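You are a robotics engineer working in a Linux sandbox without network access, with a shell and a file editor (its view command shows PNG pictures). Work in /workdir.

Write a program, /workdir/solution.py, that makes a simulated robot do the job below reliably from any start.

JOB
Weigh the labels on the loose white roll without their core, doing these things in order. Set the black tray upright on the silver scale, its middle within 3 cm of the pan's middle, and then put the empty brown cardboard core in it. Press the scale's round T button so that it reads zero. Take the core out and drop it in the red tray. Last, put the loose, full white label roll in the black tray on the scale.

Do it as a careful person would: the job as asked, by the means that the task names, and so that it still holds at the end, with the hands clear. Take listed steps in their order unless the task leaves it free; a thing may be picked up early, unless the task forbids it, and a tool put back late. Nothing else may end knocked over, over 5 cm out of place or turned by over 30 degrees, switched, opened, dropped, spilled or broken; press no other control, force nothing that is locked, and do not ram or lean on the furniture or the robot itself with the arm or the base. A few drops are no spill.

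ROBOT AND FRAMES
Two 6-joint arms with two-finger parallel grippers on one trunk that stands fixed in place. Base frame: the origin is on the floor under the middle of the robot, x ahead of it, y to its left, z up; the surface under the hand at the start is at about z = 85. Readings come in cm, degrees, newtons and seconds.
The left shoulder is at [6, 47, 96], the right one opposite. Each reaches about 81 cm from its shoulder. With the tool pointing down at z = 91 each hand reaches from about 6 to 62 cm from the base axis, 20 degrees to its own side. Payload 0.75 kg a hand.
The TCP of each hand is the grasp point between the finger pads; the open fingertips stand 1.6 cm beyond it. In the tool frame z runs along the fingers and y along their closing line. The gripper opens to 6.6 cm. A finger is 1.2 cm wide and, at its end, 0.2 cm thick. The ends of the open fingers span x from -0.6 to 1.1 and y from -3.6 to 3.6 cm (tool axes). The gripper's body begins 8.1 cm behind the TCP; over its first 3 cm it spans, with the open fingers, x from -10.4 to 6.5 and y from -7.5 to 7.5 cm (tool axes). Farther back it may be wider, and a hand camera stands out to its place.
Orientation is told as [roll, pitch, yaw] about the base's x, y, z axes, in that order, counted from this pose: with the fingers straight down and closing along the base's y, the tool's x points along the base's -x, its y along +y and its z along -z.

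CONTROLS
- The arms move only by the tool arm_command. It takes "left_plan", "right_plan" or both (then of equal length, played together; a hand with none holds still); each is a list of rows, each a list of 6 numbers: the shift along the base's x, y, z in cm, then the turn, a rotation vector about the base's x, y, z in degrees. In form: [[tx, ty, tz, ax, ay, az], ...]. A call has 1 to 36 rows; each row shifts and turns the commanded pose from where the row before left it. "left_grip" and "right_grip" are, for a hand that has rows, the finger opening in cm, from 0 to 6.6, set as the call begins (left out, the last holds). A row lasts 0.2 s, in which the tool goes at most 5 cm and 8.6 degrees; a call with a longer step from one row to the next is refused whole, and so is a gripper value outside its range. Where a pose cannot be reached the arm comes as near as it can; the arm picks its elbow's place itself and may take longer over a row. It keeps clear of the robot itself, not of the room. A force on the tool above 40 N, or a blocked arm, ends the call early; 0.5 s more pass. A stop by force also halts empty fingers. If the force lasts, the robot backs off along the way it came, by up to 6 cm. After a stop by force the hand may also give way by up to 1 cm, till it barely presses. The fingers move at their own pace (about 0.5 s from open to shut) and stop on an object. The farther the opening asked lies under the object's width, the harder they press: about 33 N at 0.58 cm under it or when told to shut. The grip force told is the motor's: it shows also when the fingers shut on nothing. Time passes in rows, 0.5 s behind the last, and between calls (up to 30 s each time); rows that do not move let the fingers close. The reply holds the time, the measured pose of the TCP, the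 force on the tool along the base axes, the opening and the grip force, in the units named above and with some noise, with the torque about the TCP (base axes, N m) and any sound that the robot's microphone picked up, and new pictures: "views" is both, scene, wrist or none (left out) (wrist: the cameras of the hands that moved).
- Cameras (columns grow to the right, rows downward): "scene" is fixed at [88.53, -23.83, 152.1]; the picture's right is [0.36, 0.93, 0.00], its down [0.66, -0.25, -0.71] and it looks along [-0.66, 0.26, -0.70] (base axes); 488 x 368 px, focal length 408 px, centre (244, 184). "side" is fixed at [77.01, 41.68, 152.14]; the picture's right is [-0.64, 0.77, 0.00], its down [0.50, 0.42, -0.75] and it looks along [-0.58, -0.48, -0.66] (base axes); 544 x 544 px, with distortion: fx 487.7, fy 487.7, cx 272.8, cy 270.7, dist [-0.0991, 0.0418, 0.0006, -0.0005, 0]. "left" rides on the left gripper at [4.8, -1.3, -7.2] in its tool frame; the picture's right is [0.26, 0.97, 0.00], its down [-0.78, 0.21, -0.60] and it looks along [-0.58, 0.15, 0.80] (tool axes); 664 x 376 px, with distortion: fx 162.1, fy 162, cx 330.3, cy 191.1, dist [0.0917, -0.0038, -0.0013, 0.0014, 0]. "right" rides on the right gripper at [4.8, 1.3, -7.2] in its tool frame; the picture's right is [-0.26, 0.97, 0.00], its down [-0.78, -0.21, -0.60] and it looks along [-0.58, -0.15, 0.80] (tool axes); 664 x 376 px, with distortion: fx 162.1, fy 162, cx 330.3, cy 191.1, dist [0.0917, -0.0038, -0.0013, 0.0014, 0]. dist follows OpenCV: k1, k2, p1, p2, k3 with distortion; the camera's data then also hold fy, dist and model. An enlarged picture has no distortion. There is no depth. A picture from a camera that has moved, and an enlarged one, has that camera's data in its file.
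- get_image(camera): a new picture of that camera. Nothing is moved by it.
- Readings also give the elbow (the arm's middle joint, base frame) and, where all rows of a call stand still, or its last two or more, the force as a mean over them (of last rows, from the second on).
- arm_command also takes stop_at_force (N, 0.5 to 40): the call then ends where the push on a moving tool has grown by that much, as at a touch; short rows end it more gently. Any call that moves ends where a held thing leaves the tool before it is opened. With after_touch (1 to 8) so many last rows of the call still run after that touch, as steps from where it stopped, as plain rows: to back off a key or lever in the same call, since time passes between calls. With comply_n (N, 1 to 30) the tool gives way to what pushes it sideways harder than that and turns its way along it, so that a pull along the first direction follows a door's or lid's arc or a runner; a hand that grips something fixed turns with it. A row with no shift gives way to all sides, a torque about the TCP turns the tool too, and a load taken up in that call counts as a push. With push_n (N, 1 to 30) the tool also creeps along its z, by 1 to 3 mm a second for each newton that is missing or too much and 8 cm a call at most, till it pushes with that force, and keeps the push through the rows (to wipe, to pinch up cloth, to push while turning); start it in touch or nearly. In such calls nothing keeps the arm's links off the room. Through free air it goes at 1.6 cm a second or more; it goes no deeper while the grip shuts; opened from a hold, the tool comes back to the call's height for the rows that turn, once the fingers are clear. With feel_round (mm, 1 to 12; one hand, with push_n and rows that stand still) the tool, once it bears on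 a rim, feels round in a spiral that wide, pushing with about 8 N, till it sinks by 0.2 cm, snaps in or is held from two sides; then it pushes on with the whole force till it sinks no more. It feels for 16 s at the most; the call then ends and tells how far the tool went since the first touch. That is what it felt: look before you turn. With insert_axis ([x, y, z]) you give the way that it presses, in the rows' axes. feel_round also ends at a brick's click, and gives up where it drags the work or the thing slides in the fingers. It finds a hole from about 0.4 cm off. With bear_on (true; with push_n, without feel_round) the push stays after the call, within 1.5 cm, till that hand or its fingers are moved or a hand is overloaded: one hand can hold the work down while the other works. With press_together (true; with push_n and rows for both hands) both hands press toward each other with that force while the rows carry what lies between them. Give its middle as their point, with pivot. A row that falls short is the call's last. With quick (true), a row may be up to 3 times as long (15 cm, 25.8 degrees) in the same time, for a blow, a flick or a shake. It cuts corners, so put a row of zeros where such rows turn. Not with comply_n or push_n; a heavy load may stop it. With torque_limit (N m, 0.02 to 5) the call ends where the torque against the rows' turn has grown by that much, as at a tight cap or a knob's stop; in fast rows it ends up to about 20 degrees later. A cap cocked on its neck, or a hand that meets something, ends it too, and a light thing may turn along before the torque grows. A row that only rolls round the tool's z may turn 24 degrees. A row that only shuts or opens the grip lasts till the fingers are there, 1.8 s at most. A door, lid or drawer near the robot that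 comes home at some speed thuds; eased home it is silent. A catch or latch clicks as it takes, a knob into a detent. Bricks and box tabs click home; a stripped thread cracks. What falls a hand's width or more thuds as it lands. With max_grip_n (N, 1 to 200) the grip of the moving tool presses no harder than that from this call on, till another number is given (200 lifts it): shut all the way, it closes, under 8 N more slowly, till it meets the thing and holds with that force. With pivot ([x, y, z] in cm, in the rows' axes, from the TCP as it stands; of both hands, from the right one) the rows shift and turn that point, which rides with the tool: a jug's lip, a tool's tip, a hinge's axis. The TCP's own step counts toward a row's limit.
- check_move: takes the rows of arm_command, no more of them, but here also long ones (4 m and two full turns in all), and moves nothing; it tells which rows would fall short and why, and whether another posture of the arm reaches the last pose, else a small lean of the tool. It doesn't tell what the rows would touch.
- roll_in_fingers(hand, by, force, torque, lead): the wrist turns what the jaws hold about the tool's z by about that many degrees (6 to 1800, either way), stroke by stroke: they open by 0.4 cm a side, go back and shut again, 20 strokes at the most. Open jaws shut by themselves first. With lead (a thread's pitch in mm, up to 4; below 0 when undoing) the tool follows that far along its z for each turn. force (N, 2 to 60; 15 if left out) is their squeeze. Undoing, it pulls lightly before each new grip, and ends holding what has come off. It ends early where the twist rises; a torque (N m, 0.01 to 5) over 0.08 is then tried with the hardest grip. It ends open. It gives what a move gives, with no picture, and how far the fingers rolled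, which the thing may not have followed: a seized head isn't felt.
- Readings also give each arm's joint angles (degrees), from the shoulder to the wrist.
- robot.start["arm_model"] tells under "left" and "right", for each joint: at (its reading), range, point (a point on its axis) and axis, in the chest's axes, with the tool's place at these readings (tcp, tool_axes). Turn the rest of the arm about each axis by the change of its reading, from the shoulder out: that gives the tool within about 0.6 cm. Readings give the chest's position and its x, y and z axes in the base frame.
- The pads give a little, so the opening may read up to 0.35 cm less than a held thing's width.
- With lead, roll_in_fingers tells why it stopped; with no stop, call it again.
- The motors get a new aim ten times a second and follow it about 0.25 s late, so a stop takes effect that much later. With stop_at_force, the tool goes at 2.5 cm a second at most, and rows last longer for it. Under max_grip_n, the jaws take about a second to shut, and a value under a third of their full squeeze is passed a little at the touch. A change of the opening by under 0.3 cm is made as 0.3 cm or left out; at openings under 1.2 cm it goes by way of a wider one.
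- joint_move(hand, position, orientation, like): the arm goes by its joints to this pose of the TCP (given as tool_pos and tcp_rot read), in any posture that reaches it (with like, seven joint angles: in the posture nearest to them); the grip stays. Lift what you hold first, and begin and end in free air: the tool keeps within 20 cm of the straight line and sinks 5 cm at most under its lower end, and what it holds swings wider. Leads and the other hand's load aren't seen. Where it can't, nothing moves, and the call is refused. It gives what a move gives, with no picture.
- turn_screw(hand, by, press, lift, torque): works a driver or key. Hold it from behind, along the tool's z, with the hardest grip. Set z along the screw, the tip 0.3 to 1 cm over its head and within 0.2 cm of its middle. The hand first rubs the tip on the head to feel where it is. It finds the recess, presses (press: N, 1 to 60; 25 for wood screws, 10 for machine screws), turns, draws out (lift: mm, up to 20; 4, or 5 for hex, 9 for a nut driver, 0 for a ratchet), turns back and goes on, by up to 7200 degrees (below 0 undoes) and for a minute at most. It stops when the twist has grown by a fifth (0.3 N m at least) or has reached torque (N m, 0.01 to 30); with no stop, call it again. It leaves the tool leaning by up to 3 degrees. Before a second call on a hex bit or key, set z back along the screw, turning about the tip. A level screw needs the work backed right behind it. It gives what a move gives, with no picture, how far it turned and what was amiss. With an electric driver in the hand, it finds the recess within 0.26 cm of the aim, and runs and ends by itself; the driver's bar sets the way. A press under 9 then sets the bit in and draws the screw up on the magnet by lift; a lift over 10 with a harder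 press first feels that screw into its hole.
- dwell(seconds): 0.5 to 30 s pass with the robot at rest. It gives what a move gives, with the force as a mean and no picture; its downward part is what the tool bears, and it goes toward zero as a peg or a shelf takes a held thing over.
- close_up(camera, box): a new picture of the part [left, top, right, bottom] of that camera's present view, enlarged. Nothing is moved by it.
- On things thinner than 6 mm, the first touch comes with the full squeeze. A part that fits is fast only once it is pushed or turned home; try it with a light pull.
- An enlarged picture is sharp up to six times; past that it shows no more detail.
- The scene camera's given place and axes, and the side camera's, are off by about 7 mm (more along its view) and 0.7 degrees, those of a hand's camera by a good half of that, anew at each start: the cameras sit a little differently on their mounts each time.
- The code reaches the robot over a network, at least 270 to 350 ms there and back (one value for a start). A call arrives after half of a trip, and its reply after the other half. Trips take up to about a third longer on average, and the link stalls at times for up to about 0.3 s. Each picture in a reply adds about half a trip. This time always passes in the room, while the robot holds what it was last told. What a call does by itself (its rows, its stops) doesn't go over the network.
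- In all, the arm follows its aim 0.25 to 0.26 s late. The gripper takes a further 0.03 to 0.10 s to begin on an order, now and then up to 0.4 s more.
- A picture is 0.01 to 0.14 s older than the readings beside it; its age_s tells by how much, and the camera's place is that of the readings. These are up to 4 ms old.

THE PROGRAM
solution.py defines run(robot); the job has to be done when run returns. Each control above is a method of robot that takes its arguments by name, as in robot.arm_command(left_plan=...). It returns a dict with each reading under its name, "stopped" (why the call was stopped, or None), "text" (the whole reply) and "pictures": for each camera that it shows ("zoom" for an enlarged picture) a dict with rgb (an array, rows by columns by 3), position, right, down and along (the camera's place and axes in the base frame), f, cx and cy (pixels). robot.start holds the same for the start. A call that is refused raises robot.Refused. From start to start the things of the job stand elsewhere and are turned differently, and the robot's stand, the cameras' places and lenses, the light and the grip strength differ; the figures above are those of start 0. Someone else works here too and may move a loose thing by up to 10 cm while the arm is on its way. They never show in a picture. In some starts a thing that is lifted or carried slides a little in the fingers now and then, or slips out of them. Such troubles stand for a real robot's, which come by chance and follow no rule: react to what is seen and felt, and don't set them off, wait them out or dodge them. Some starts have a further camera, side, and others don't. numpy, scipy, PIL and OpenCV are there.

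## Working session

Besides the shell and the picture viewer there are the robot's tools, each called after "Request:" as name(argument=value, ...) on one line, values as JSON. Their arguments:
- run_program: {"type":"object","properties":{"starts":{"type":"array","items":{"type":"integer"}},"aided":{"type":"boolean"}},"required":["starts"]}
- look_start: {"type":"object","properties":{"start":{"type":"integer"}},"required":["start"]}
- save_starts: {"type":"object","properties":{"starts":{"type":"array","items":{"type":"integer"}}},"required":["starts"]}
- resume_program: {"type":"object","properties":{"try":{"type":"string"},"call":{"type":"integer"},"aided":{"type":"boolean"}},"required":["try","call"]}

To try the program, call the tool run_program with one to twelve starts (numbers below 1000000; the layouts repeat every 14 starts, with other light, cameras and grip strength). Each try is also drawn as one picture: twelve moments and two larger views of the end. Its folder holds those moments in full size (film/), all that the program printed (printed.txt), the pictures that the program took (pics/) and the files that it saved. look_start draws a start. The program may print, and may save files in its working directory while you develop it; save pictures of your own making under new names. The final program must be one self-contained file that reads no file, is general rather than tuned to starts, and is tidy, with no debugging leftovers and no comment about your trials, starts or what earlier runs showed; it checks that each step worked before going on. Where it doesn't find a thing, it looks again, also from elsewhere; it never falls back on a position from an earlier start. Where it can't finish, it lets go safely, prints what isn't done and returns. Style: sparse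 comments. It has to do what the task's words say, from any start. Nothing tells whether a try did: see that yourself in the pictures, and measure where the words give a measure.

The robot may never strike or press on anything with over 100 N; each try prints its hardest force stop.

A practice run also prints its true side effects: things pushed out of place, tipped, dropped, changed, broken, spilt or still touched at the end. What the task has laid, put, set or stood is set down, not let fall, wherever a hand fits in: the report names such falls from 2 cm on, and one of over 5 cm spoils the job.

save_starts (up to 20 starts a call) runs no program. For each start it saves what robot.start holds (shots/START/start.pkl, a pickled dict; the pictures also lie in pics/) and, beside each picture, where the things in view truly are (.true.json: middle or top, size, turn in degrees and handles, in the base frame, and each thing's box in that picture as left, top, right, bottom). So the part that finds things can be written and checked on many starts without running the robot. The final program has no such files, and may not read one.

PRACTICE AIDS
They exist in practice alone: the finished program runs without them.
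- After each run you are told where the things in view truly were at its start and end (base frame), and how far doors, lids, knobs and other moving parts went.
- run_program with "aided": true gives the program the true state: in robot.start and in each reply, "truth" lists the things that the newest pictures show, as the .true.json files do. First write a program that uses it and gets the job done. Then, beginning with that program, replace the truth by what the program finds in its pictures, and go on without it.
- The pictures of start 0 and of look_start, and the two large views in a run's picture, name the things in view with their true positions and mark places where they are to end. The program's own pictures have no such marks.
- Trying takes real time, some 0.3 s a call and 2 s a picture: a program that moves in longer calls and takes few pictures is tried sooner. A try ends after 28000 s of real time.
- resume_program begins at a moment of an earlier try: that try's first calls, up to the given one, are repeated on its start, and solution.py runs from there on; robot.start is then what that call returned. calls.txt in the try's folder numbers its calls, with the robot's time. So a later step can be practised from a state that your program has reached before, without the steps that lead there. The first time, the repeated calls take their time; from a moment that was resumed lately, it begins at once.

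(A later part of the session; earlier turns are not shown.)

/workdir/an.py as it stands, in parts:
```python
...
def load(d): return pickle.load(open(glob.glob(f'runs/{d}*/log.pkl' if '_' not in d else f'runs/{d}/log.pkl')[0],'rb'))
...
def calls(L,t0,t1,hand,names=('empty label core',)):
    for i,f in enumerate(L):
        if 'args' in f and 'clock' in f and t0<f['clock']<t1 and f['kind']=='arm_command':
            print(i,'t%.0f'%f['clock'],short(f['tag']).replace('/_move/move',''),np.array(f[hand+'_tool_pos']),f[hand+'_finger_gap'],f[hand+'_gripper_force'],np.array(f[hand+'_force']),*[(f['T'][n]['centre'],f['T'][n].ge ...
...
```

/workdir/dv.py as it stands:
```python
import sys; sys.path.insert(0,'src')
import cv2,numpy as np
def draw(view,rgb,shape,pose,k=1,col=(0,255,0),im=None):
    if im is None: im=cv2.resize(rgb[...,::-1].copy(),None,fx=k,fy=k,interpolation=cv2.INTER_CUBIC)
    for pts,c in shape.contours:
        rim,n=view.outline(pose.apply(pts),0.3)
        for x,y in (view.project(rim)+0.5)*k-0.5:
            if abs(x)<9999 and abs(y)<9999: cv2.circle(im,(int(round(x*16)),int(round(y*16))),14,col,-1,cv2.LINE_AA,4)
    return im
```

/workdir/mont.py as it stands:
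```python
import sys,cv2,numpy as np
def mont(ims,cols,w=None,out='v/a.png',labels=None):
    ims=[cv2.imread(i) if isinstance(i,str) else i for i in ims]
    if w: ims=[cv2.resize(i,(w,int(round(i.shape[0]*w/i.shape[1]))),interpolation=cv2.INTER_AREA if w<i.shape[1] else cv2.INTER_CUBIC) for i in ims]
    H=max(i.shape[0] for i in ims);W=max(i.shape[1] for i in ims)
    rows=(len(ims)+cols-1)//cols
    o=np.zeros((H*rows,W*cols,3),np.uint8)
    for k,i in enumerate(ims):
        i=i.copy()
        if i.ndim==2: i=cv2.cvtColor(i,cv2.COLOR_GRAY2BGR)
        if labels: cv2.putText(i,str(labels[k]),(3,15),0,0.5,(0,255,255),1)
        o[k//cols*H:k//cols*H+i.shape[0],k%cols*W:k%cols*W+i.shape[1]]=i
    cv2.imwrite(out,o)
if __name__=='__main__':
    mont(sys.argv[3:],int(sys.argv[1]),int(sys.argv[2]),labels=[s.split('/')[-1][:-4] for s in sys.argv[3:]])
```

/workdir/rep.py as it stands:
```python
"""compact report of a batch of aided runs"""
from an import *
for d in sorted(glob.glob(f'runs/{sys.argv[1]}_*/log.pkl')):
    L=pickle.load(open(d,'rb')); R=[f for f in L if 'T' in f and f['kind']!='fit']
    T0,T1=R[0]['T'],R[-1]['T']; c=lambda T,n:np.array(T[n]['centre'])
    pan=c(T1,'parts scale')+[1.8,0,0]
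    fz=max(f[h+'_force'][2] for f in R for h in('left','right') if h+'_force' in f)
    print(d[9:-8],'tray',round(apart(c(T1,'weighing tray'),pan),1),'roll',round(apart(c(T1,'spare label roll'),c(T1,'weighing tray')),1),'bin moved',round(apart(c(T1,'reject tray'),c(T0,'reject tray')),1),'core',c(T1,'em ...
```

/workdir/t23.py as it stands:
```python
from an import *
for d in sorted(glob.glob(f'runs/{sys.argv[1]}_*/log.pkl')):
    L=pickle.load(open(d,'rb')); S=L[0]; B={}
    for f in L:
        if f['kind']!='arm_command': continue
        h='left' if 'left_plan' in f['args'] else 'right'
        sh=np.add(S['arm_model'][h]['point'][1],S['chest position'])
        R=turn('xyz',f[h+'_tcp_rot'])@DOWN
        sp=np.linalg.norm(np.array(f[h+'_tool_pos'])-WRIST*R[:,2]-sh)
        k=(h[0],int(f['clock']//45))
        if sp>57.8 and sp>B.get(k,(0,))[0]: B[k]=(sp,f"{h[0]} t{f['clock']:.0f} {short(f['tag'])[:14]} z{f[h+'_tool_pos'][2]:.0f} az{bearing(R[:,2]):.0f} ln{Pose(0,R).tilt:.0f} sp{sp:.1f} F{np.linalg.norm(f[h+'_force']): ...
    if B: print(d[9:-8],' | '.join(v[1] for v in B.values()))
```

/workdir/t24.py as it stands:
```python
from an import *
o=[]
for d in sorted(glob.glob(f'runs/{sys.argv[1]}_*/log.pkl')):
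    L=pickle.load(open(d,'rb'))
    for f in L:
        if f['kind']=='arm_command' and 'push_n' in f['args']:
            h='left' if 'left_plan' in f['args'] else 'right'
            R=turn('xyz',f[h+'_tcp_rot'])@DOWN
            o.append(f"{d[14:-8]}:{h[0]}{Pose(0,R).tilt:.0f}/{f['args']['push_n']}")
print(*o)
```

Request:
run_program(starts=[40,41,42,43,46,47,48,52], aided=true)

```text
start 40: the program ran to its end; ended at 270 s after 170 calls; force stops 0; side effects: none; picture: runs/018_start40/film.png
truly, at the start (base frame, cm): weighing tray middle [33.8, 12.6, 86.1], turned 136.0 degrees; parts scale pan top [54.8, 5.0, 86.8], turned -90.0 degrees; empty label core middle [45.6, -22.6, 86.3], turned 33.0 degrees; parts scale tare button middle [44.4, -0.5, 86.9], slid to -0.0 (shut 0.0, open 0.2); reject tray middle [34.0, -9.0, 86.1], turned -90.0 degrees; spare label roll middle [32.1, 28.3, 86.3], turned -10.0 degrees; 1000 microfarad 16 volt radial capacitor middle [34.0, -9.0, 86.0], turned 8.0 degrees; 1000 microfarad 16 volt radial capacitor middle [34.0, -6.4, 86.0], turned 0.0 degrees; 1000 microfarad 16 volt radial capacitor middle [34.0, -11.6, 86.0], turned 16.0 degrees; printer switch middle [58.3, 21.7, 91.3], slid to 0.0 (shut 0.0, open 1.4); print key middle [58.1, 28.5, 90.7], slid to -0.0 (shut 0.0, open 0.2); parts scale middle [53.0, 5.0, 85.9], turned -90.0 degrees; label printer middle [61.1, 25.0, 87.7], turned -90.0 degrees; tester cover middle [56.4, -12.8, 92.0], turned to -0.0 degrees (shut 0.0, open 100.0); printer lid middle [65.3, 25.0, 90.8], turned to -0.0 degrees (shut 0.0, open 100.0); tester start key middle [55.8, -21.5, 90.2], slid to -0.0 (shut 0.0, open 0.2)
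truly, at the end (base frame, cm): weighing tray middle [54.2, 4.7, 87.9], turned 140.0 degrees; parts scale pan top [54.8, 5.0, 86.8], turned -90.0 degrees; empty label core middle [32.0, -12.5, 87.2], turned 13.0 degrees; parts scale tare button middle [44.4, -0.5, 86.9], slid to -0.0 (shut 0.0, open 0.2); reject tray middle [34.0, -9.0, 86.1], turned -90.0 degrees; spare label roll middle [54.6, 5.0, 88.5], turned 56.0 degrees; 1000 microfarad 16 volt radial capacitor middle [34.0, -11.6, 86.0], turned 16.0 degrees; 1000 microfarad 16 volt radial capacitor middle [34.0, -9.0, 86.0], turned 8.0 degrees; 1000 microfarad 16 volt radial capacitor middle [34.0, -6.4, 86.0], turned 0.0 degrees; tester switch middle [55.5, -26.3, 90.8], slid to 0.0 (shut 0.0, open 1.4); tester start key middle [55.8, -21.5, 90.2], slid to -0.0 (shut 0.0, open 0.2); print key middle [58.1, 28.5, 90.7], slid to -0.0 (shut 0.0, open 0.2); printer switch middle [58.3, 21.7, 91.3], slid to 0.0 (shut 0.0, open 1.4); tester cover middle [56.4, -12.8, 92.0], turned to -0.0 degrees (shut 0.0, open 100.0); tester dial middle [61.8, -22.5, 90.9], turned to 0.0 degrees (shut 0.0, open 120.0); label printer middle [61.1, 25.0, 87.7], turned -90.0 degrees
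truly, parts that move: parts scale tare button slides from 0 (shut) to 2 (open) mm: -0 at the start, -0 to 2 on the way, -0 at the end; printer switch slides from 0 (shut) to 14 (open) mm: 0 at the start, 0 to 0 on the way, 0 at the end; print key slides from 0 (shut) to 2 (open) mm: -0 at the start, -0 to -0 on the way, -0 at the end; tester cover turns from 0 (shut) to 100 (open) degrees: -0 at the start, -0 to -0 on the way, -0 at the end; printer lid turns from 0 (shut) to 100 (open) degrees: -0 at the start, -0 to -0 on the way, -0 at the end; tester start key slides from 0 (shut) to 2 (open) mm: -0 at the start, -0 to -0 on the way, -0 at the end; tester switch slides from 0 (shut) to 14 (open) mm: 0 at the start, 0 to 0 on the way, 0 at the end; tester dial turns from 0 (shut) to 120 (open) degrees: 0 at the start, 0 to 0 on the way, 0 at the end
Next: set the black tray on the scale
  plan black tray left az -45 lean 35 twist 5 tilt 0 off [0. 0. 0.] t 6.9
Next: put the core in the black tray
  plan core right az 15 lean 48 twist 25 tilt 0 off [-3.52 -1.7   0.01] t 66.8
Next: zero the scale
Next: drop the core in the red tray
  plan core left az -30 lean 35 twist -20 tilt 0 off [-2.98 -1.49 -0.15] t 140.2
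Next: put the label roll in the black tray
  plan label roll left az -15 lean 42 twist 15 tilt 0 off [-2.84 -1.58  0.2 ] t 184.9
Trouble: stopped in row 1 (left hand): the held thing left the tool; the commanded pose is now the measured one
Next: put the label roll in the black tray
  plan label roll left az -60 lean 42 twist 60 tilt 0 off [-3.39 -1.86 -0.  ] t 218.9
Done: the scale shows the weight of the labels without their core.
cpu 17 clock 268 calls 170

start 41: the program ran to its end; ended at 248 s after 168 calls; force stops 2, the hardest at 40 N; side effects: none; picture: runs/018_start41/film.png
truly, at the start (base frame, cm): weighing tray middle [40.7, 30.8, 86.1], turned -137.0 degrees; parts scale pan top [54.8, 5.0, 86.8], turned -90.0 degrees; empty label core middle [47.0, -22.5, 86.3], turned 136.0 degrees; parts scale tare button middle [44.4, -0.5, 86.9], slid to -0.0 (shut 0.0, open 0.2); reject tray middle [34.0, -9.0, 86.1], turned -90.0 degrees; spare label roll middle [39.5, 18.0, 86.3], turned -173.0 degrees; 1000 microfarad 16 volt radial capacitor middle [34.0, -9.0, 86.0], turned 8.0 degrees; 1000 microfarad 16 volt radial capacitor middle [34.0, -6.4, 86.0], turned 0.0 degrees; 1000 microfarad 16 volt radial capacitor middle [34.0, -11.6, 86.0], turned 16.0 degrees; tester cover middle [56.4, -12.8, 92.0], turned to -0.0 degrees (shut 0.0, open 100.0); tester start key middle [55.8, -21.5, 90.2], slid to -0.0 (shut 0.0, open 0.2); parts scale middle [53.0, 5.0, 85.9], turned -90.0 degrees; tester switch middle [55.5, -26.3, 90.8], slid to 0.0 (shut 0.0, open 1.4); printer switch middle [58.3, 21.7, 91.3], slid to 0.0 (shut 0.0, open 1.4); print key middle [58.1, 28.5, 90.7], slid to -0.0 (shut 0.0, open 0.2); tester dial middle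 [61.8, -22.5, 90.9], turned to 0.0 degrees (shut 0.0, open 120.0)
truly, at the end (base frame, cm): weighing tray middle [55.6, 6.1, 87.9], turned -141.0 degrees; parts scale pan top [54.7, 5.0, 86.8], turned -91.0 degrees; empty label core middle [32.3, -12.7, 87.2], turned 103.0 degrees; parts scale tare button middle [44.2, -0.4, 86.9], slid to -0.0 (shut 0.0, open 0.2); reject tray middle [34.0, -9.0, 86.1], turned -90.0 degrees; spare label roll middle [55.7, 6.2, 88.5], turned 165.0 degrees; 1000 microfarad 16 volt radial capacitor middle [34.0, -11.6, 86.0], turned 16.0 degrees; 1000 microfarad 16 volt radial capacitor middle [34.0, -9.0, 86.0], turned 8.0 degrees; 1000 microfarad 16 volt radial capacitor middle [34.0, -6.4, 86.0], turned 0.0 degrees; tester switch middle [55.5, -26.3, 90.8], slid to 0.0 (shut 0.0, open 1.4); print key middle [58.1, 28.5, 90.7], slid to -0.0 (shut 0.0, open 0.2); tester start key middle [55.8, -21.5, 90.2], slid to -0.0 (shut 0.0, open 0.2); printer switch middle [58.3, 21.7, 91.3], slid to 0.0 (shut 0.0, open 1.4); tester cover middle [56.4, -12.8, 92.0], turned to -0.0 degrees (shut 0.0, open 100.0); label printer middle [61.1, 25.0, 87.7], turned -90.0 degrees; tester dial middle [61.8, -22.5, 90.9], turned to 0.0 degrees (shut 0.0, open 120.0)
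truly, parts that move: parts scale tare button slides from 0 (shut) to 2 (open) mm: -0 at the start, -0 to 1.7 on the way, -0 at the end; tester cover turns from 0 (shut) to 100 (open) degrees: -0 at the start, -0 to -0 on the way, -0 at the end; tester start key slides from 0 (shut) to 2 (open) mm: -0 at the start, -0 to -0 on the way, -0 at the end; tester switch slides from 0 (shut) to 14 (open) mm: 0 at the start, 0 to 0 on the way, 0 at the end; printer switch slides from 0 (shut) to 14 (open) mm: 0 at the start, 0 to 0 on the way, 0 at the end; print key slides from 0 (shut) to 2 (open) mm: -0 at the start, -0 to -0 on the way, -0 at the end; tester dial turns from 0 (shut) to 120 (open) degrees: 0 at the start, 0 to 0 on the way, 0 at the end; printer lid turns from 0 (shut) to 100 (open) degrees: -0 at the start, -0 to -0 on the way, -0 at the end
Next: set the black tray on the scale
  plan black tray left az -47 lean 28 twist -3 tilt 0 off [0. 0. 0.] t 7.2
Next: put the core in the black tray
  plan core right az 60 lean 48 twist -20 tilt 0 off [ 0.07 -0.29  0.  ] t 74.7
Trouble: stopped in row 1 (right hand): the force on the tool passed its limit at 40 N (the readings are from after the stop); the commanded pose is now the measured one
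Next: zero the scale
Trouble: stopped in row 7 (right hand): the force on the tool passed its limit at 40 N (the readings are from after the stop); the commanded pose is now the measured one
Next: drop the core in the red tray
  plan core left az -45 lean 35 twist -5 tilt 0 off [-0.01  0.37 -0.19] t 152.8
Next: put the label roll in the black tray
  plan label roll left az -30 lean 35 twist -20 tilt 0 off [-0.02 -0.67  0.03] t 199.4
Done: the scale shows the weight of the labels without their core.
cpu 17 clock 246 calls 168

start 42: the program ran to its end; ended at 249 s after 170 calls; force stops 0; side effects: none; picture: runs/018_start42/film.png
truly, at the start (base frame, cm): weighing tray middle [38.4, 23.0, 86.1], turned -135.0 degrees; parts scale pan top [54.8, 0.0, 86.8], turned -90.0 degrees; empty label core middle [42.1, -27.3, 86.3], turned 161.0 degrees; parts scale tare button middle [44.4, -5.5, 86.9], slid to -0.0 (shut 0.0, open 0.2); reject tray middle [34.0, -14.0, 86.1], turned -90.0 degrees; spare label roll middle [30.7, 1.0, 86.3], turned -9.0 degrees; 1000 microfarad 16 volt radial capacitor middle [34.0, -16.6, 86.0], turned 16.0 degrees; 1000 microfarad 16 volt radial capacitor middle [34.0, -14.0, 86.0], turned 8.0 degrees; 1000 microfarad 16 volt radial capacitor middle [34.0, -11.4, 86.0], turned 0.0 degrees; parts scale middle [53.0, 0.0, 85.9], turned -90.0 degrees; tester cover middle [56.4, -17.8, 92.0], turned to -0.0 degrees (shut 0.0, open 100.0); printer switch middle [58.3, 16.7, 91.3], slid to 0.0 (shut 0.0, open 1.4); tester start key middle [55.8, -26.5, 90.2], slid to -0.0 (shut 0.0, open 0.2); tester switch middle [55.5, -31.3, 90.8], slid to 0.0 (shut 0.0, open 1.4); print key middle [58.1, 23.5, 90.7], slid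 to -0.0 (shut 0.0, open 0.2); tester dial middle [61.8, -27.5, 90.9], turned to 0.0 degrees (shut 0.0, open 120.0)
truly, at the end (base frame, cm): weighing tray middle [55.1, 0.3, 87.9], turned -128.0 degrees; parts scale pan top [54.8, 0.0, 86.8], turned -90.0 degrees; empty label core middle [31.7, -11.6, 86.7], turned 180.0 degrees; parts scale tare button middle [44.4, -5.5, 86.9], slid to -0.0 (shut 0.0, open 0.2); reject tray middle [33.9, -13.8, 86.1], turned -90.0 degrees; spare label roll middle [55.4, 0.5, 88.5], turned -4.0 degrees; 1000 microfarad 16 volt radial capacitor middle [33.9, -16.4, 86.1], turned 16.0 degrees; 1000 microfarad 16 volt radial capacitor middle [33.9, -13.8, 86.0], turned 8.0 degrees; 1000 microfarad 16 volt radial capacitor middle [34.2, -11.4, 86.1], turned 0.0 degrees; tester switch middle [55.5, -31.3, 90.8], slid to 0.0 (shut 0.0, open 1.4); tester start key middle [55.8, -26.5, 90.2], slid to -0.0 (shut 0.0, open 0.2); tester cover middle [56.4, -17.8, 92.0], turned to -0.0 degrees (shut 0.0, open 100.0); print key middle [58.1, 23.5, 90.7], slid to -0.0 (shut 0.0, open 0.2); printer switch middle [58.3, 16.7, 91.3], slid to 0.0 (shut 0.0, open 1.4); tester dial middle [61.8, -27.5, 90.9], turned to 0.0 degrees (shut 0.0, open 120.0); capacitor tester middle [61.0, -24.0, 90.0], turned -90.0 degrees
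truly, parts that move: parts scale tare button slides from 0 (shut) to 2 (open) mm: -0 at the start, -0 to 2 on the way, -0 at the end; tester cover turns from 0 (shut) to 100 (open) degrees: -0 at the start, -0 to -0 on the way, -0 at the end; printer switch slides from 0 (shut) to 14 (open) mm: 0 at the start, 0 to 0 on the way, 0 at the end; tester start key slides from 0 (shut) to 2 (open) mm: -0 at the start, -0 to -0 on the way, -0 at the end; tester switch slides from 0 (shut) to 14 (open) mm: 0 at the start, 0 to 0 on the way, 0 at the end; print key slides from 0 (shut) to 2 (open) mm: -0 at the start, -0 to -0 on the way, -0 at the end; tester dial turns from 0 (shut) to 120 (open) degrees: 0 at the start, 0 to 0 on the way, 0 at the end; printer lid turns from 0 (shut) to 100 (open) degrees: -0 at the start, -0 to -0 on the way, -0 at the end
Next: set the black tray on the scale
  plan black tray left az -46 lean 35 twist 6 tilt 0 off [0. 0. 0.] t 6.9
Next: put the core in the black tray
  plan core right az 60 lean 42 twist -10 tilt 0 off [ 2.08  0.59 -0.12] t 59.7
Next: zero the scale
Next: drop the core in the red tray
  plan core left az -30 lean 42 twist -20 tilt 0 off [ 2.43  0.18 -0.19] t 145.1
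Next: put the label roll in the black tray
  plan label roll left az -45 lean 42 twist 5 tilt 0 off [ 2.4  -0.28  0.19] t 187.1
Done: the scale shows the weight of the labels without their core.
cpu 26 clock 239 calls 170

start 43: the program ran to its end; ended at 233 s after 149 calls; force stops 0; side effects: none; picture: runs/018_start43/film.png
truly, at the start (base frame, cm): weighing tray middle [31.1, 21.0, 86.1], turned -115.0 degrees; parts scale pan top [49.8, 0.0, 86.8], turned -90.0 degrees; empty label core middle [43.2, -20.7, 86.3], turned -16.0 degrees; parts scale tare button middle [39.4, -5.5, 86.9], slid to -0.0 (shut 0.0, open 0.2); reject tray middle [29.0, -14.0, 86.1], turned -90.0 degrees; spare label roll middle [23.6, 0.7, 86.3], turned 70.0 degrees; 1000 microfarad 16 volt radial capacitor middle [29.0, -16.6, 86.0], turned 16.0 degrees; tester cover middle [51.4, -17.8, 92.0], turned to -0.0 degrees (shut 0.0, open 100.0); tester start key middle [50.8, -26.5, 90.2], slid to -0.0 (shut 0.0, open 0.2); 1000 microfarad 16 volt radial capacitor middle [29.0, -14.0, 86.0], turned 8.0 degrees; tester switch middle [50.5, -31.3, 90.8], slid to 0.0 (shut 0.0, open 1.4); 1000 microfarad 16 volt radial capacitor middle [29.0, -11.4, 86.0], turned 0.0 degrees; tester dial middle [56.8, -27.5, 90.9], turned to 0.0 degrees (shut 0.0, open 120.0); capacitor tester middle [56.0, -24.0, 90.0], turned -90.0 degrees; parts scale middle [48.0, 0.0, 85.9], turned -90.0 degrees; printer switch middle [53.3, 16.7, 91.3], slid to 0.0 (shut 0.0, open 1.4)
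truly, at the end (base frame, cm): weighing tray middle [49.7, 0.3, 87.9], turned -120.0 degrees; parts scale pan top [49.8, 0.0, 86.8], turned -90.0 degrees; empty label core middle [31.1, -17.5, 87.2], turned 6.0 degrees; parts scale tare button middle [39.4, -5.5, 86.9], slid to -0.0 (shut 0.0, open 0.2); reject tray middle [29.0, -14.0, 86.1], turned -90.0 degrees; spare label roll middle [49.9, 0.6, 88.5], turned 98.0 degrees; 1000 microfarad 16 volt radial capacitor middle [29.3, -17.0, 86.0], turned 16.0 degrees; 1000 microfarad 16 volt radial capacitor middle [29.0, -14.0, 86.0], turned 8.0 degrees; 1000 microfarad 16 volt radial capacitor middle [29.0, -11.4, 86.0], turned 0.0 degrees; tester switch middle [50.5, -31.3, 90.8], slid to 0.0 (shut 0.0, open 1.4); tester start key middle [50.8, -26.5, 90.2], slid to -0.0 (shut 0.0, open 0.2); print key middle [53.1, 23.5, 90.7], slid to -0.0 (shut 0.0, open 0.2); tester cover middle [51.4, -17.8, 92.0], turned to -0.0 degrees (shut 0.0, open 100.0); printer switch middle [53.3, 16.7, 91.3], slid to 0.0 (shut 0.0, open 1.4); tester dial middle [56.8, -27.5, 90.9], turned to 0.0 degrees (shut 0.0, open 120.0); capacitor tester middle [56.0, -24.0, 90.0], turned -90.0 degrees
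truly, parts that move: parts scale tare button slides from 0 (shut) to 2 (open) mm: -0 at the start, -0 to 2 on the way, -0 at the end; tester cover turns from 0 (shut) to 100 (open) degrees: -0 at the start, -0 to -0 on the way, -0 at the end; tester start key slides from 0 (shut) to 2 (open) mm: -0 at the start, -0 to -0 on the way, -0 at the end; tester switch slides from 0 (shut) to 14 (open) mm: 0 at the start, 0 to 0 on the way, 0 at the end; tester dial turns from 0 (shut) to 120 (open) degrees: 0 at the start, 0 to 0 on the way, 0 at the end; printer switch slides from 0 (shut) to 14 (open) mm: 0 at the start, 0 to 0 on the way, 0 at the end; print key slides from 0 (shut) to 2 (open) mm: -0 at the start, -0 to -0 on the way, -0 at the end; printer lid turns from 0 (shut) to 100 (open) degrees: -0 at the start, -0 to -0 on the way, -0 at the end
Next: set the black tray on the scale
  plan black tray left az -25 lean 28 twist -5 tilt 0 off [0. 0. 0.] t 7.0
Next: put the core in the black tray
  plan core right az 45 lean 35 twist 15 tilt 0 off [-0.25  1.5  -0.38] t 61.8
Next: zero the scale
Next: drop the core in the red tray
  plan core right az 30 lean 28 twist 10 tilt 0 off [-0.19 -0.33 -0.15] t 136.0
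Next: put the label roll in the black tray
  plan label roll left az -60 lean 35 twist 20 tilt 0 off [-0.01 -0.41 -0.27] t 184.8
Done: the scale shows the weight of the labels without their core.
cpu 15 clock 231 calls 149

start 46: the program ran to its end; ended at 228 s after 157 calls; force stops 0; side effects: none; picture: runs/018_start46/film.png
truly, at the start (base frame, cm): weighing tray middle [33.5, 20.1, 86.1], turned -69.0 degrees; parts scale pan top [49.8, 0.0, 86.8], turned -90.0 degrees; empty label core middle [29.0, -5.2, 86.3], turned -39.0 degrees; parts scale tare button middle [39.4, -5.5, 86.9], slid to -0.0 (shut 0.0, open 0.2); reject tray middle [29.0, -14.0, 86.1], turned -90.0 degrees; spare label roll middle [32.2, 9.3, 86.3], turned 7.0 degrees; 1000 microfarad 16 volt radial capacitor middle [29.0, -11.4, 86.0], turned 0.0 degrees; 1000 microfarad 16 volt radial capacitor middle [29.0, -14.0, 86.0], turned 8.0 degrees; 1000 microfarad 16 volt radial capacitor middle [29.0, -16.6, 86.0], turned 16.0 degrees; tester cover middle [51.4, -17.8, 92.0], turned to -0.0 degrees (shut 0.0, open 100.0); parts scale middle [48.0, 0.0, 85.9], turned -90.0 degrees; printer switch middle [53.3, 16.7, 91.3], slid to 0.0 (shut 0.0, open 1.4); tester start key middle [50.8, -26.5, 90.2], slid to -0.0 (shut 0.0, open 0.2); print key middle [53.1, 23.5, 90.7], slid to -0.0 (shut 0.0, open 0.2); tester switch middle [50.5, -31.3, 90.8], slid to 0.0 (shut 0.0, open 1.4); label printer middle [56.1, 20.0, 87.7], turned -90.0 degrees
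truly, at the end (base frame, cm): weighing tray middle [49.6, 0.1, 87.9], turned -110.0 degrees; parts scale pan top [49.8, 0.0, 86.8], turned -90.0 degrees; empty label core middle [31.2, -17.4, 87.2], turned -18.0 degrees; parts scale tare button middle [39.4, -5.5, 86.9], slid to -0.0 (shut 0.0, open 0.2); reject tray middle [29.0, -14.0, 86.1], turned -90.0 degrees; spare label roll middle [49.5, 0.0, 88.5], turned 12.0 degrees; 1000 microfarad 16 volt radial capacitor middle [28.9, -16.3, 86.0], turned 16.0 degrees; 1000 microfarad 16 volt radial capacitor middle [29.0, -14.0, 86.0], turned 8.0 degrees; 1000 microfarad 16 volt radial capacitor middle [29.0, -11.4, 86.0], turned 0.0 degrees; tester switch middle [50.5, -31.3, 90.8], slid to 0.0 (shut 0.0, open 1.4); tester start key middle [50.8, -26.5, 90.2], slid to -0.0 (shut 0.0, open 0.2); print key middle [53.1, 23.5, 90.7], slid to -0.0 (shut 0.0, open 0.2); tester cover middle [51.4, -17.8, 92.0], turned to -0.0 degrees (shut 0.0, open 100.0); tester dial middle [56.8, -27.5, 90.9], turned to 0.0 degrees (shut 0.0, open 120.0); printer switch middle [53.3, 16.7, 91.3], slid to 0.0 (shut 0.0, open 1.4); capacitor tester middle [56.0, -24.0, 90.0], turned -90.0 degrees
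truly, parts that move: parts scale tare button slides from 0 (shut) to 2 (open) mm: -0 at the start, -0 to 2 on the way, -0 at the end; tester cover turns from 0 (shut) to 100 (open) degrees: -0 at the start, -0 to -0 on the way, -0 at the end; printer switch slides from 0 (shut) to 14 (open) mm: 0 at the start, 0 to 0 on the way, 0 at the end; tester start key slides from 0 (shut) to 2 (open) mm: -0 at the start, -0 to -0 on the way, -0 at the end; print key slides from 0 (shut) to 2 (open) mm: -0 at the start, -0 to -0 on the way, -0 at the end; tester switch slides from 0 (shut) to 14 (open) mm: 0 at the start, 0 to 0 on the way, 0 at the end; tester dial turns from 0 (shut) to 120 (open) degrees: 0 at the start, 0 to 0 on the way, 0 at the end; printer lid turns from 0 (shut) to 100 (open) degrees: -0 at the start, -0 to -0 on the way, -0 at the end
Next: set the black tray on the scale
  plan black tray left az 21 lean 28 twist -41 tilt 0 off [0. 0. 0.] t 6.8
Next: put the core in the black tray
  plan core left az -60 lean 28 twist 10 tilt 0 off [-0.44  0.22 -0.26] t 64.2
Next: zero the scale
Next: drop the core in the red tray
  plan core right az 30 lean 35 twist 10 tilt 0 off [-0.43 -0.04 -0.15] t 137.7
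Next: put the label roll in the black tray
  plan label roll left az -45 lean 28 twist 5 tilt 0 off [-0.43 -0.16  0.17] t 182.2
Done: the scale shows the weight of the labels without their core.
cpu 18 clock 226 calls 157

start 47: the program ran to its end; ended at 220 s after 150 calls; force stops 0; side effects: none; picture: runs/018_start47/film.png
truly, at the start (base frame, cm): weighing tray middle [34.4, 19.8, 86.1], turned -136.0 degrees; parts scale pan top [49.8, 0.0, 86.8], turned -90.0 degrees; empty label core middle [31.4, -25.5, 86.3], turned -26.0 degrees; parts scale tare button middle [39.4, -5.5, 86.9], slid to -0.0 (shut 0.0, open 0.2); reject tray middle [29.0, -14.0, 86.1], turned -90.0 degrees; spare label roll middle [23.3, 2.0, 86.3], turned 105.0 degrees; tester cover middle [51.4, -17.8, 92.0], turned to -0.0 degrees (shut 0.0, open 100.0); 1000 microfarad 16 volt radial capacitor middle [29.0, -16.6, 86.0], turned 16.0 degrees; tester start key middle [50.8, -26.5, 90.2], slid to -0.0 (shut 0.0, open 0.2); 1000 microfarad 16 volt radial capacitor middle [29.0, -14.0, 86.0], turned 8.0 degrees; tester switch middle [50.5, -31.3, 90.8], slid to 0.0 (shut 0.0, open 1.4); 1000 microfarad 16 volt radial capacitor middle [29.0, -11.4, 86.0], turned 0.0 degrees; tester dial middle [56.8, -27.5, 90.9], turned to 0.0 degrees (shut 0.0, open 120.0); capacitor tester middle [56.0, -24.0, 90.0], turned -90.0 degrees; parts scale middle [48.0, 0.0, 85.9], turned -90.0 degrees; printer switch middle [53.3, 16.7, 91.3], slid to 0.0 (shut 0.0, open 1.4)
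truly, at the end (base frame, cm): weighing tray middle [50.1, -0.2, 87.9], turned -122.0 degrees; parts scale pan top [49.8, 0.0, 86.8], turned -90.0 degrees; empty label core middle [27.0, -17.8, 87.2], turned -42.0 degrees; parts scale tare button middle [39.4, -5.5, 86.9], slid to -0.0 (shut 0.0, open 0.2); reject tray middle [29.0, -14.0, 86.1], turned -90.0 degrees; spare label roll middle [49.9, -0.2, 88.5], turned 125.0 degrees; 1000 microfarad 16 volt radial capacitor middle [29.0, -16.6, 86.0], turned 16.0 degrees; 1000 microfarad 16 volt radial capacitor middle [29.0, -14.0, 86.0], turned 8.0 degrees; 1000 microfarad 16 volt radial capacitor middle [29.0, -11.4, 86.0], turned 0.0 degrees; tester switch middle [50.5, -31.3, 90.8], slid to 0.0 (shut 0.0, open 1.4); tester start key middle [50.8, -26.5, 90.2], slid to -0.0 (shut 0.0, open 0.2); tester cover middle [51.4, -17.8, 92.0], turned to -0.0 degrees (shut 0.0, open 100.0); print key middle [53.1, 23.5, 90.7], slid to -0.0 (shut 0.0, open 0.2); tester dial middle [56.8, -27.5, 90.9], turned to 0.0 degrees (shut 0.0, open 120.0); printer switch middle [53.3, 16.7, 91.3], slid to 0.0 (shut 0.0, open 1.4); capacitor tester middle [56.0, -24.0, 90.0], turned -90.0 degrees
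truly, parts that move: parts scale tare button slides from 0 (shut) to 2 (open) mm: -0 at the start, -0 to 2 on the way, -0 at the end; tester cover turns from 0 (shut) to 100 (open) degrees: -0 at the start, -0 to -0 on the way, -0 at the end; tester start key slides from 0 (shut) to 2 (open) mm: -0 at the start, -0 to -0 on the way, -0 at the end; tester switch slides from 0 (shut) to 14 (open) mm: 0 at the start, 0 to 0 on the way, 0 at the end; tester dial turns from 0 (shut) to 120 (open) degrees: 0 at the start, 0 to 0 on the way, 0 at the end; printer switch slides from 0 (shut) to 14 (open) mm: 0 at the start, 0 to 0 on the way, 0 at the end; print key slides from 0 (shut) to 2 (open) mm: -0 at the start, -0 to -0 on the way, -0 at the end; printer lid turns from 0 (shut) to 100 (open) degrees: -0 at the start, -0 to -0 on the way, -0 at the end
Next: set the black tray on the scale
  plan black tray left az -45 lean 28 twist 15 tilt 0 off [0. 0. 0.] t 7.0
Next: put the core in the black tray
  plan core right az 60 lean 35 twist 0 tilt 0 off [-0.61  0.23 -0.12] t 58.1
Next: zero the scale
Next: drop the core in the red tray
  plan core left az -30 lean 42 twist -20 tilt 0 off [-1.23  0.89  0.07] t 132.1
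Next: put the label roll in the black tray
  plan label roll left az -60 lean 35 twist 20 tilt 0 off [-0.86  0.15  0.17] t 174.7
Done: the scale shows the weight of the labels without their core.
cpu 15 clock 219 calls 150

start 48: the program ran to its end; ended at 256 s after 169 calls; force stops 0; side effects: none; picture: runs/018_start48/film.png
truly, at the start (base frame, cm): weighing tray middle [40.2, 25.4, 86.1], turned -34.0 degrees; parts scale pan top [54.8, -5.0, 86.8], turned -90.0 degrees; empty label core middle [41.6, -30.4, 86.3], turned -34.0 degrees; parts scale tare button middle [44.4, -10.5, 86.9], slid to -0.0 (shut 0.0, open 0.2); reject tray middle [34.0, -19.0, 86.1], turned -90.0 degrees; spare label roll middle [34.3, 5.6, 86.3], turned -70.0 degrees; 1000 microfarad 16 volt radial capacitor middle [34.0, -16.4, 86.0], turned 0.0 degrees; 1000 microfarad 16 volt radial capacitor middle [34.0, -19.0, 86.0], turned 8.0 degrees; 1000 microfarad 16 volt radial capacitor middle [34.0, -21.6, 86.0], turned 16.0 degrees; tester cover middle [56.4, -22.8, 92.0], turned to -0.0 degrees (shut 0.0, open 100.0); printer switch middle [58.3, 11.7, 91.3], slid to 0.0 (shut 0.0, open 1.4); parts scale middle [53.0, -5.0, 85.9], turned -90.0 degrees; tester start key middle [55.8, -31.5, 90.2], slid to -0.0 (shut 0.0, open 0.2); print key middle [58.1, 18.5, 90.7], slid to -0.0 (shut 0.0, open 0.2); tester switch middle [55.5, -36.3, 90.8], slid to 0.0 (shut 0.0, open 1.4); tester dial middle [61.8, -32.5, 90.9], turned to 0.0 degrees (shut 0.0, open 120.0)
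truly, at the end (base frame, cm): weighing tray middle [55.5, -4.4, 87.9], turned -110.0 degrees; parts scale pan top [54.8, -5.0, 86.8], turned -90.0 degrees; empty label core middle [31.7, -15.6, 86.7], turned -24.0 degrees; parts scale tare button middle [44.4, -10.5, 86.9], slid to -0.0 (shut 0.0, open 0.2); reject tray middle [34.0, -19.0, 86.1], turned -90.0 degrees; spare label roll middle [55.3, -4.6, 88.5], turned -95.0 degrees; 1000 microfarad 16 volt radial capacitor middle [34.0, -21.6, 86.0], turned 16.0 degrees; 1000 microfarad 16 volt radial capacitor middle [34.0, -19.0, 86.0], turned 8.0 degrees; 1000 microfarad 16 volt radial capacitor middle [34.1, -16.4, 86.0], turned -1.0 degrees; tester switch middle [55.5, -36.3, 90.8], slid to 0.0 (shut 0.0, open 1.4); tester start key middle [55.8, -31.5, 90.2], slid to -0.0 (shut 0.0, open 0.2); tester cover middle [56.4, -22.8, 92.0], turned to -0.0 degrees (shut 0.0, open 100.0); print key middle [58.1, 18.5, 90.7], slid to -0.0 (shut 0.0, open 0.2); tester dial middle [61.8, -32.5, 90.9], turned to 0.0 degrees (shut 0.0, open 120.0); capacitor tester middle [61.0, -29.0, 90.0], turned -90.0 degrees; lot card middle [57.0, 52.0, 85.0], turned -90.0 degrees
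truly, parts that move: parts scale tare button slides from 0 (shut) to 2 (open) mm: -0 at the start, -0 to 2 on the way, -0 at the end; tester cover turns from 0 (shut) to 100 (open) degrees: -0 at the start, -0 to -0 on the way, -0 at the end; printer switch slides from 0 (shut) to 14 (open) mm: 0 at the start, 0 to 0 on the way, 0 at the end; tester start key slides from 0 (shut) to 2 (open) mm: -0 at the start, -0 to -0 on the way, -0 at the end; print key slides from 0 (shut) to 2 (open) mm: -0 at the start, -0 to -0 on the way, -0 at the end; tester switch slides from 0 (shut) to 14 (open) mm: 0 at the start, 0 to 0 on the way, 0 at the end; tester dial turns from 0 (shut) to 120 (open) degrees: 0 at the start, 0 to 0 on the way, 0 at the end; printer lid turns from 0 (shut) to 100 (open) degrees: -0 at the start, -0 to -0 on the way, -0 at the end
Next: set the black tray on the scale
  plan black tray left az 56 lean 48 twist -76 tilt 0 off [0. 0. 0.] t 6.9
Next: put the core in the black tray
  plan core right az 45 lean 35 twist -15 tilt 0 off [ 0.52 -0.61  0.13] t 64.4
Trouble: the core is not where it was expected
Next: put the core in the black tray
  plan core right az 30 lean 35 twist -10 tilt 0 off [ 0.52 -0.61  0.13] t 81.9
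Next: zero the scale
Next: drop the core in the red tray
  plan core right az 30 lean 35 twist 20 tilt 0 off [ 0.27  0.22 -0.09] t 167.8
Next: put the label roll in the black tray
  plan label roll right az 45 lean 35 twist -25 tilt 0 off [0.43 0.18 0.21] t 211.2
Done: the scale shows the weight of the labels without their core.
cpu 21 clock 253 calls 169

start 52: the program ran to its end; ended at 233 s after 167 calls; force stops 0; side effects: none; picture: runs/018_start52/film.png
truly, at the start (base frame, cm): weighing tray middle [33.6, 24.7, 86.1], turned 45.0 degrees; parts scale pan top [49.8, 5.0, 86.8], turned -90.0 degrees; empty label core middle [37.7, -12.0, 86.3], turned 8.0 degrees; parts scale tare button middle [39.4, -0.5, 86.9], slid to -0.0 (shut 0.0, open 0.2); reject tray middle [29.0, -9.0, 86.1], turned -90.0 degrees; spare label roll middle [31.5, 5.8, 86.3], turned 122.0 degrees; 1000 microfarad 16 volt radial capacitor middle [29.0, -11.6, 86.0], turned 16.0 degrees; 1000 microfarad 16 volt radial capacitor middle [29.0, -9.0, 86.0], turned 8.0 degrees; 1000 microfarad 16 volt radial capacitor middle [29.0, -6.4, 86.0], turned 0.0 degrees; tester cover middle [51.4, -12.8, 92.0], turned to -0.0 degrees (shut 0.0, open 100.0); tester start key middle [50.8, -21.5, 90.2], slid to -0.0 (shut 0.0, open 0.2); tester switch middle [50.5, -26.3, 90.8], slid to 0.0 (shut 0.0, open 1.4); tester dial middle [56.8, -22.5, 90.9], turned to 0.0 degrees (shut 0.0, open 120.0); capacitor tester middle [56.0, -19.0, 90.0], turned -90.0 degrees; printer switch middle [53.3, 21.7, 91.3], slid to 0.0 (shut 0.0, open 1.4); parts scale middle [48.0, 5.0, 85.9], turned -90.0 degrees
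truly, at the end (base frame, cm): weighing tray middle [49.9, 4.8, 87.9], turned 40.0 degrees; parts scale pan top [49.8, 5.0, 86.8], turned -90.0 degrees; empty label core middle [27.0, -5.5, 87.2], turned 9.0 degrees; parts scale tare button middle [39.4, -0.5, 86.9], slid to -0.0 (shut 0.0, open 0.2); reject tray middle [29.0, -9.0, 86.1], turned -90.0 degrees; spare label roll middle [50.0, 4.8, 88.5], turned 130.0 degrees; 1000 microfarad 16 volt radial capacitor middle [29.0, -11.6, 86.1], turned 16.0 degrees; 1000 microfarad 16 volt radial capacitor middle [29.0, -9.0, 86.1], turned 8.0 degrees; tester switch middle [50.5, -26.3, 90.8], slid to 0.0 (shut 0.0, open 1.4); 1000 microfarad 16 volt radial capacitor middle [29.0, -6.7, 86.0], turned 0.0 degrees; print key middle [53.1, 28.5, 90.7], slid to -0.0 (shut 0.0, open 0.2); tester start key middle [50.8, -21.5, 90.2], slid to -0.0 (shut 0.0, open 0.2); printer switch middle [53.3, 21.7, 91.3], slid to 0.0 (shut 0.0, open 1.4); tester cover middle [51.4, -12.8, 92.0], turned to -0.0 degrees (shut 0.0, open 100.0); tester dial middle [56.8, -22.5, 90.9], turned to 0.0 degrees (shut 0.0, open 120.0); label printer middle [56.1, 25.0, 87.7], turned -90.0 degrees
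truly, parts that move: parts scale tare button slides from 0 (shut) to 2 (open) mm: -0 at the start, -0 to 2 on the way, -0 at the end; tester cover turns from 0 (shut) to 100 (open) degrees: -0 at the start, -0 to -0 on the way, -0 at the end; tester start key slides from 0 (shut) to 2 (open) mm: -0 at the start, -0 to -0 on the way, -0 at the end; tester switch slides from 0 (shut) to 14 (open) mm: 0 at the start, 0 to 0 on the way, 0 at the end; tester dial turns from 0 (shut) to 120 (open) degrees: 0 at the start, 0 to 0 on the way, 0 at the end; printer switch slides from 0 (shut) to 14 (open) mm: 0 at the start, 0 to 0 on the way, 0 at the end; print key slides from 0 (shut) to 2 (open) mm: -0 at the start, -0 to -0 on the way, -0 at the end; printer lid turns from 0 (shut) to 100 (open) degrees: -0 at the start, -0 to -0 on the way, -0 at the end
Next: set the black tray on the scale
  plan black tray left az -46 lean 21 twist -4 tilt 0 off [0. 0. 0.] t 14.1
Next: put the core in the black tray
  plan core left az -60 lean 35 twist 10 tilt 0 off [ 1.06  0.99 -0.09] t 73.9
Next: zero the scale
Next: drop the core in the red tray
  plan core left az -45 lean 28 twist -5 tilt 0 off [ 1.58  1.46 -0.19] t 149.3
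Next: put the label roll in the black tray
  plan label roll left az -45 lean 28 twist 5 tilt 0 off [1.67 0.63 0.16] t 190.1
Done: the scale shows the weight of the labels without their core.
cpu 18 clock 231 calls 167
```

```bash
cd /workdir && python3 rep.py 018; python3 t23.py 018; python3 t24.py 018; python3 - <<'E'
from an import *
L=load('018_start41'); calls(L,95,153,'right',('empty label core','parts scale'))
E
```

```text
start40 tray 0.7 roll 0.5 bin moved 0.0 core [-2.  -3.5  1.1] fz 12.4
start41 tray 1.4 roll 0.1 bin moved 0.0 core [-1.7 -3.7  1.1] fz 11.4
start42 tray 0.4 roll 0.4 bin moved 0.2 core [-2.2  2.2  0.6] fz 9.0
start43 tray 0.3 roll 0.4 bin moved 0.0 core [ 2.1 -3.5  1.1] fz 9.8
start46 tray 0.2 roll 0.1 bin moved 0.0 core [ 2.2 -3.4  1.1] fz 11.6
start47 tray 0.4 roll 0.2 bin moved 0.0 core [-2.  -3.8  1.1] fz 10.9
start48 tray 0.9 roll 0.3 bin moved 0.0 core [-2.3  3.4  0.6] fz 9.6
start52 tray 0.2 roll 0.1 bin moved 0.0 core [-2.   3.5  1.1] fz 10.8
start40 r t99 view/picture z93 az40 ln47 sp57.9 F30
start41 r t110 view/picture z93 az40 ln48 sp58.9 F32
40:l20/5 41:r24/5 42:r20/5 43:r17/5 46:r20/5 47:r19/5 48:r16/5 52:r21/5
166 t96 pick/H/settle [ 45.58 -21.93  87.31] 4.5 0.1 [-11.1  -6.7   4.5] ([47.0, -22.5, 86.3], 0) ([53.0, 5.0, 85.9], 0)
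168 t97 pick/view/picture [ 45.66 -21.88  87.3 ] 4.5 0.1 [-8.3 -4.6  4.7] ([47.0, -22.5, 86.3], 0) ([53.0, 5.0, 85.9], 0)
170 t101 pick/grip [ 45.8  -21.84  87.29] 2.66 8.3 [-7.  -2.   3.2] ([47.1, -22.5, 86.3], 0) ([53.0, 5.0, 85.9], 0)
171 t102 carry/settle [ 45.64 -22.    90.11] 2.66 7.8 [-2.   0.7 -9.8] ([46.9, -22.5, 89.2], 1) ([53.0, 5.0, 85.9], 0)
173 t108 carry [54.38  7.03 92.85] 2.66 7.6 [-21.3 -26.4  -2.9] ([55.4, 6.6, 91.5], 2) ([53.0, 5.0, 85.9], 0)
177 t110 view/picture [54.43  7.08 92.9 ] 2.66 7.8 [-19.9 -25.5  -1.5] ([55.4, 6.7, 91.5], 2) ([53.0, 5.0, 85.9], 0)
179 t111 settle [54.58  6.86 92.38] 2.66 7.6 [24.3 30.4 -0.5] ([55.6, 6.4, 91.0], 3) ([53.0, 5.0, 85.9], 0)
181 t112 settle [54.53  6.66 91.87] 2.66 8.8 [-15.1 -19.   -3.3] ([55.5, 6.2, 90.5], 3) ([53.0, 5.0, 85.9], 0)
183 t115 withdraw/set_down [54.68  6.93 89.07] 2.61 8.2 [-4.3 -5.4 11.4] ([55.7, 6.4, 88.5], 0) ([53.0, 5.0, 85.9], 0)
185 t116 withdraw/set_down/release/grip [54.67  6.92 88.98] 3.6 0.1 [14.1 15.3  1.5] ([55.8, 6.4, 88.5], 0) ([53.0, 5.0, 85.9], 0)
186 t118 withdraw/park [53.14  5.6  90.29] 3.6 0.1 [20.7 25.2 -2.8] ([55.8, 6.4, 88.5], 0) ([53.0, 5.0, 85.9], 0)
188 t120 withdraw/park [49.59  2.49 98.64] 3.6 0.0 [14.9 18.9 -1.3] ([55.8, 6.4, 88.5], 0) ([53.0, 5.0, 85.9], 0)
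190 t123 withdraw/park [ 24.03 -32.75 103.94] 3.6 0.1 [7.4 8.6 3.8] ([55.8, 6.4, 88.5], 0) ([53.0, 5.0, 85.9], 0)
202 t128 tare/grip [ 23.87 -33.   103.93] 0.0 24.1 [3.7 4.8 0.3] ([55.8, 6.4, 88.5], 0) ([53.0, 5.0, 85.9], 0)
203 t132 tare/H [ 40.72  -2.09 101.11] 0.0 23.5 [-13.7 -20.6  -7.5] ([55.8, 6.4, 88.5], 0) ([53.0, 5.0, 85.9], 0)
205 t133 tare/H/view/picture [ 40.71  -2.03 101.15] 0.0 24.1 [-12.8 -17.1  -6.5] ([55.8, 6.4, 88.5], 0) ([53.0, 5.0, 85.9], 0)
210 t136 tare/H/settle [43.62 -2.11 95.14] 0.0 24.0 [1.8 3.5 6.3] ([55.8, 6.4, 88.5], 0) ([53.0, 5.0, 85.9], 0)
212 t137 tare/H/view/picture [43.62 -2.15 95.07] 0.0 23.8 [1.2 2.8 6.3] ([55.8, 6.4, 88.5], 0) ([53.0, 5.0, 85.9], 0)
214 t139 tare/H/settle [43.94 -1.19 91.62] 0.0 23.7 [3.8 3.5 6.8] ([55.8, 6.4, 88.5], 0) ([53.0, 5.0, 85.9], 0)
216 t140 tare/H/view/picture [43.92 -1.18 91.53] 0.0 23.8 [2.9 3.  6.8] ([55.8, 6.4, 88.5], 0) ([53.0, 5.0, 85.9], 0)
220 t142 tare/H/settle [43.62 -0.71 90.73] 0.0 24.2 [-13.  -18.9  -2.3] ([55.8, 6.4, 88.5], 0) ([53.0, 5.0, 85.9], 0)
222 t143 tare/H/view/picture [43.67 -0.67 90.76] 0.0 23.8 [-13.  -18.2  -1.9] ([55.8, 6.4, 88.5], 0) ([53.0, 5.0, 85.9], 0)
224 t144 tare/H/settle [44.26 -0.42 89.18] 0.0 24.3 [-14.8 -17.3  -0.1] ([55.8, 6.4, 88.5], 0) ([53.0, 5.0, 85.9], 0)
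226 t146 tare [44.87 -0.03 88.67] 0.01 0.4 [4.6 5.6 1.6] ([55.7, 6.4, 88.5], 0) ([52.9, 5.0, 85.9], 0)
227 t148 withdraw/park [43.97 -0.42 92.34] 0.0 0.1 [14.1 17.8 -1.9] ([55.7, 6.4, 88.5], 0) ([52.9, 5.0, 85.9], 0)
229 t150 withdraw/park [ 42.05  -2.05 100.35] 0.0 0.0 [-0.5 -2.5 -8.7] ([55.7, 6.4, 88.5], 0) ([52.9, 5.0, 85.9], 0)
231 t153 withdraw/park [ 23.95 -32.88 104.24] 0.0 0.1 [8.5 8.2 5. ] ([55.7, 6.4, 88.5], 0) ([52.9, 5.0, 85.9], 0)
```

```bash
cd /workdir && grep -n -B2 -A1 push_n runs/018_start41/calls.txt | cut -c1-220; cat > solution.py <<'E'
def run(robot):
    r = robot.arm_command(right_plan=[[0]*6]*8, push_n=5, insert_axis=[0, 0, -1])
    print(r['text'][:700])
E
```

```text
(no output)
```

```bash
cd /workdir && sed -n '88,102p' runs/018_start41/calls.txt | cut -c1-160; python3 - <<'E'
from an import *
L=load('018_start41'); print(L[226]['n'], L[226]['text'][:900])
E
```

```text
88 119.7 s arm_command
89 123.2 s arm_command
90 123.6 s get_image
91 124.3 s get_image
92 125.1 s close_up
93 127.8 s arm_command
94 131.7 s arm_command
95 133.0 s arm_command
96 135.7 s arm_command
97 136.7 s arm_command
98 138.7 s arm_command
99 139.7 s arm_command
100 140.3 s get_image
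101 141.7 s arm_command
102 142.7 s arm_command
104 clock: 146.3
left_tool_pos: [23.64, 33.19, 104.29]
left_tcp_rot: [1.1, -5.7, -20.4]
left_force: [0.5, -0.1, 0.2]
left_mean force: [-0.35, 0.31, -0.01]
left_torque: [-0.03, 0.03, 0.01]
left_finger_gap: 2.19
left_gripper_force: 0.0
left_joint angles: [40.7, -29.0, 0.0, 120.9, -3.0, 83.2, 20.5]
left_elbow: [-1.12, 53.1, 125.11]
right_tool_pos: [44.87, -0.03, 88.67]
right_tcp_rot: [-3.1, -23.7, 47.2]
right_force: [4.6, 5.6, 1.6]
right_mean force: [-14.91, -17.83, 2.14]
right_torque: [-0.21, 0.22, -0.05]
right_finger_gap: 0.01
right_gripper_force: 0.4
right_joint angles: [52.1, 40.8, 0.0, 64.5, -6.5, 51.6, 8.5]
right_elbow: [20.8, -27.99, 114.79]
right joints allow a turn about the tool's z of: [160.0, -180.0]
chest position: [-0.01, -0.02, 96.0]
chest axes: [[1.0, 0.0, 0.0], [0.0, 1.0, 0.0], [0.0, 0.0, 1.0]]
heard: click
stops so far: 2, the hardest at 40 N
stopped in row 7 (right hand): the
```

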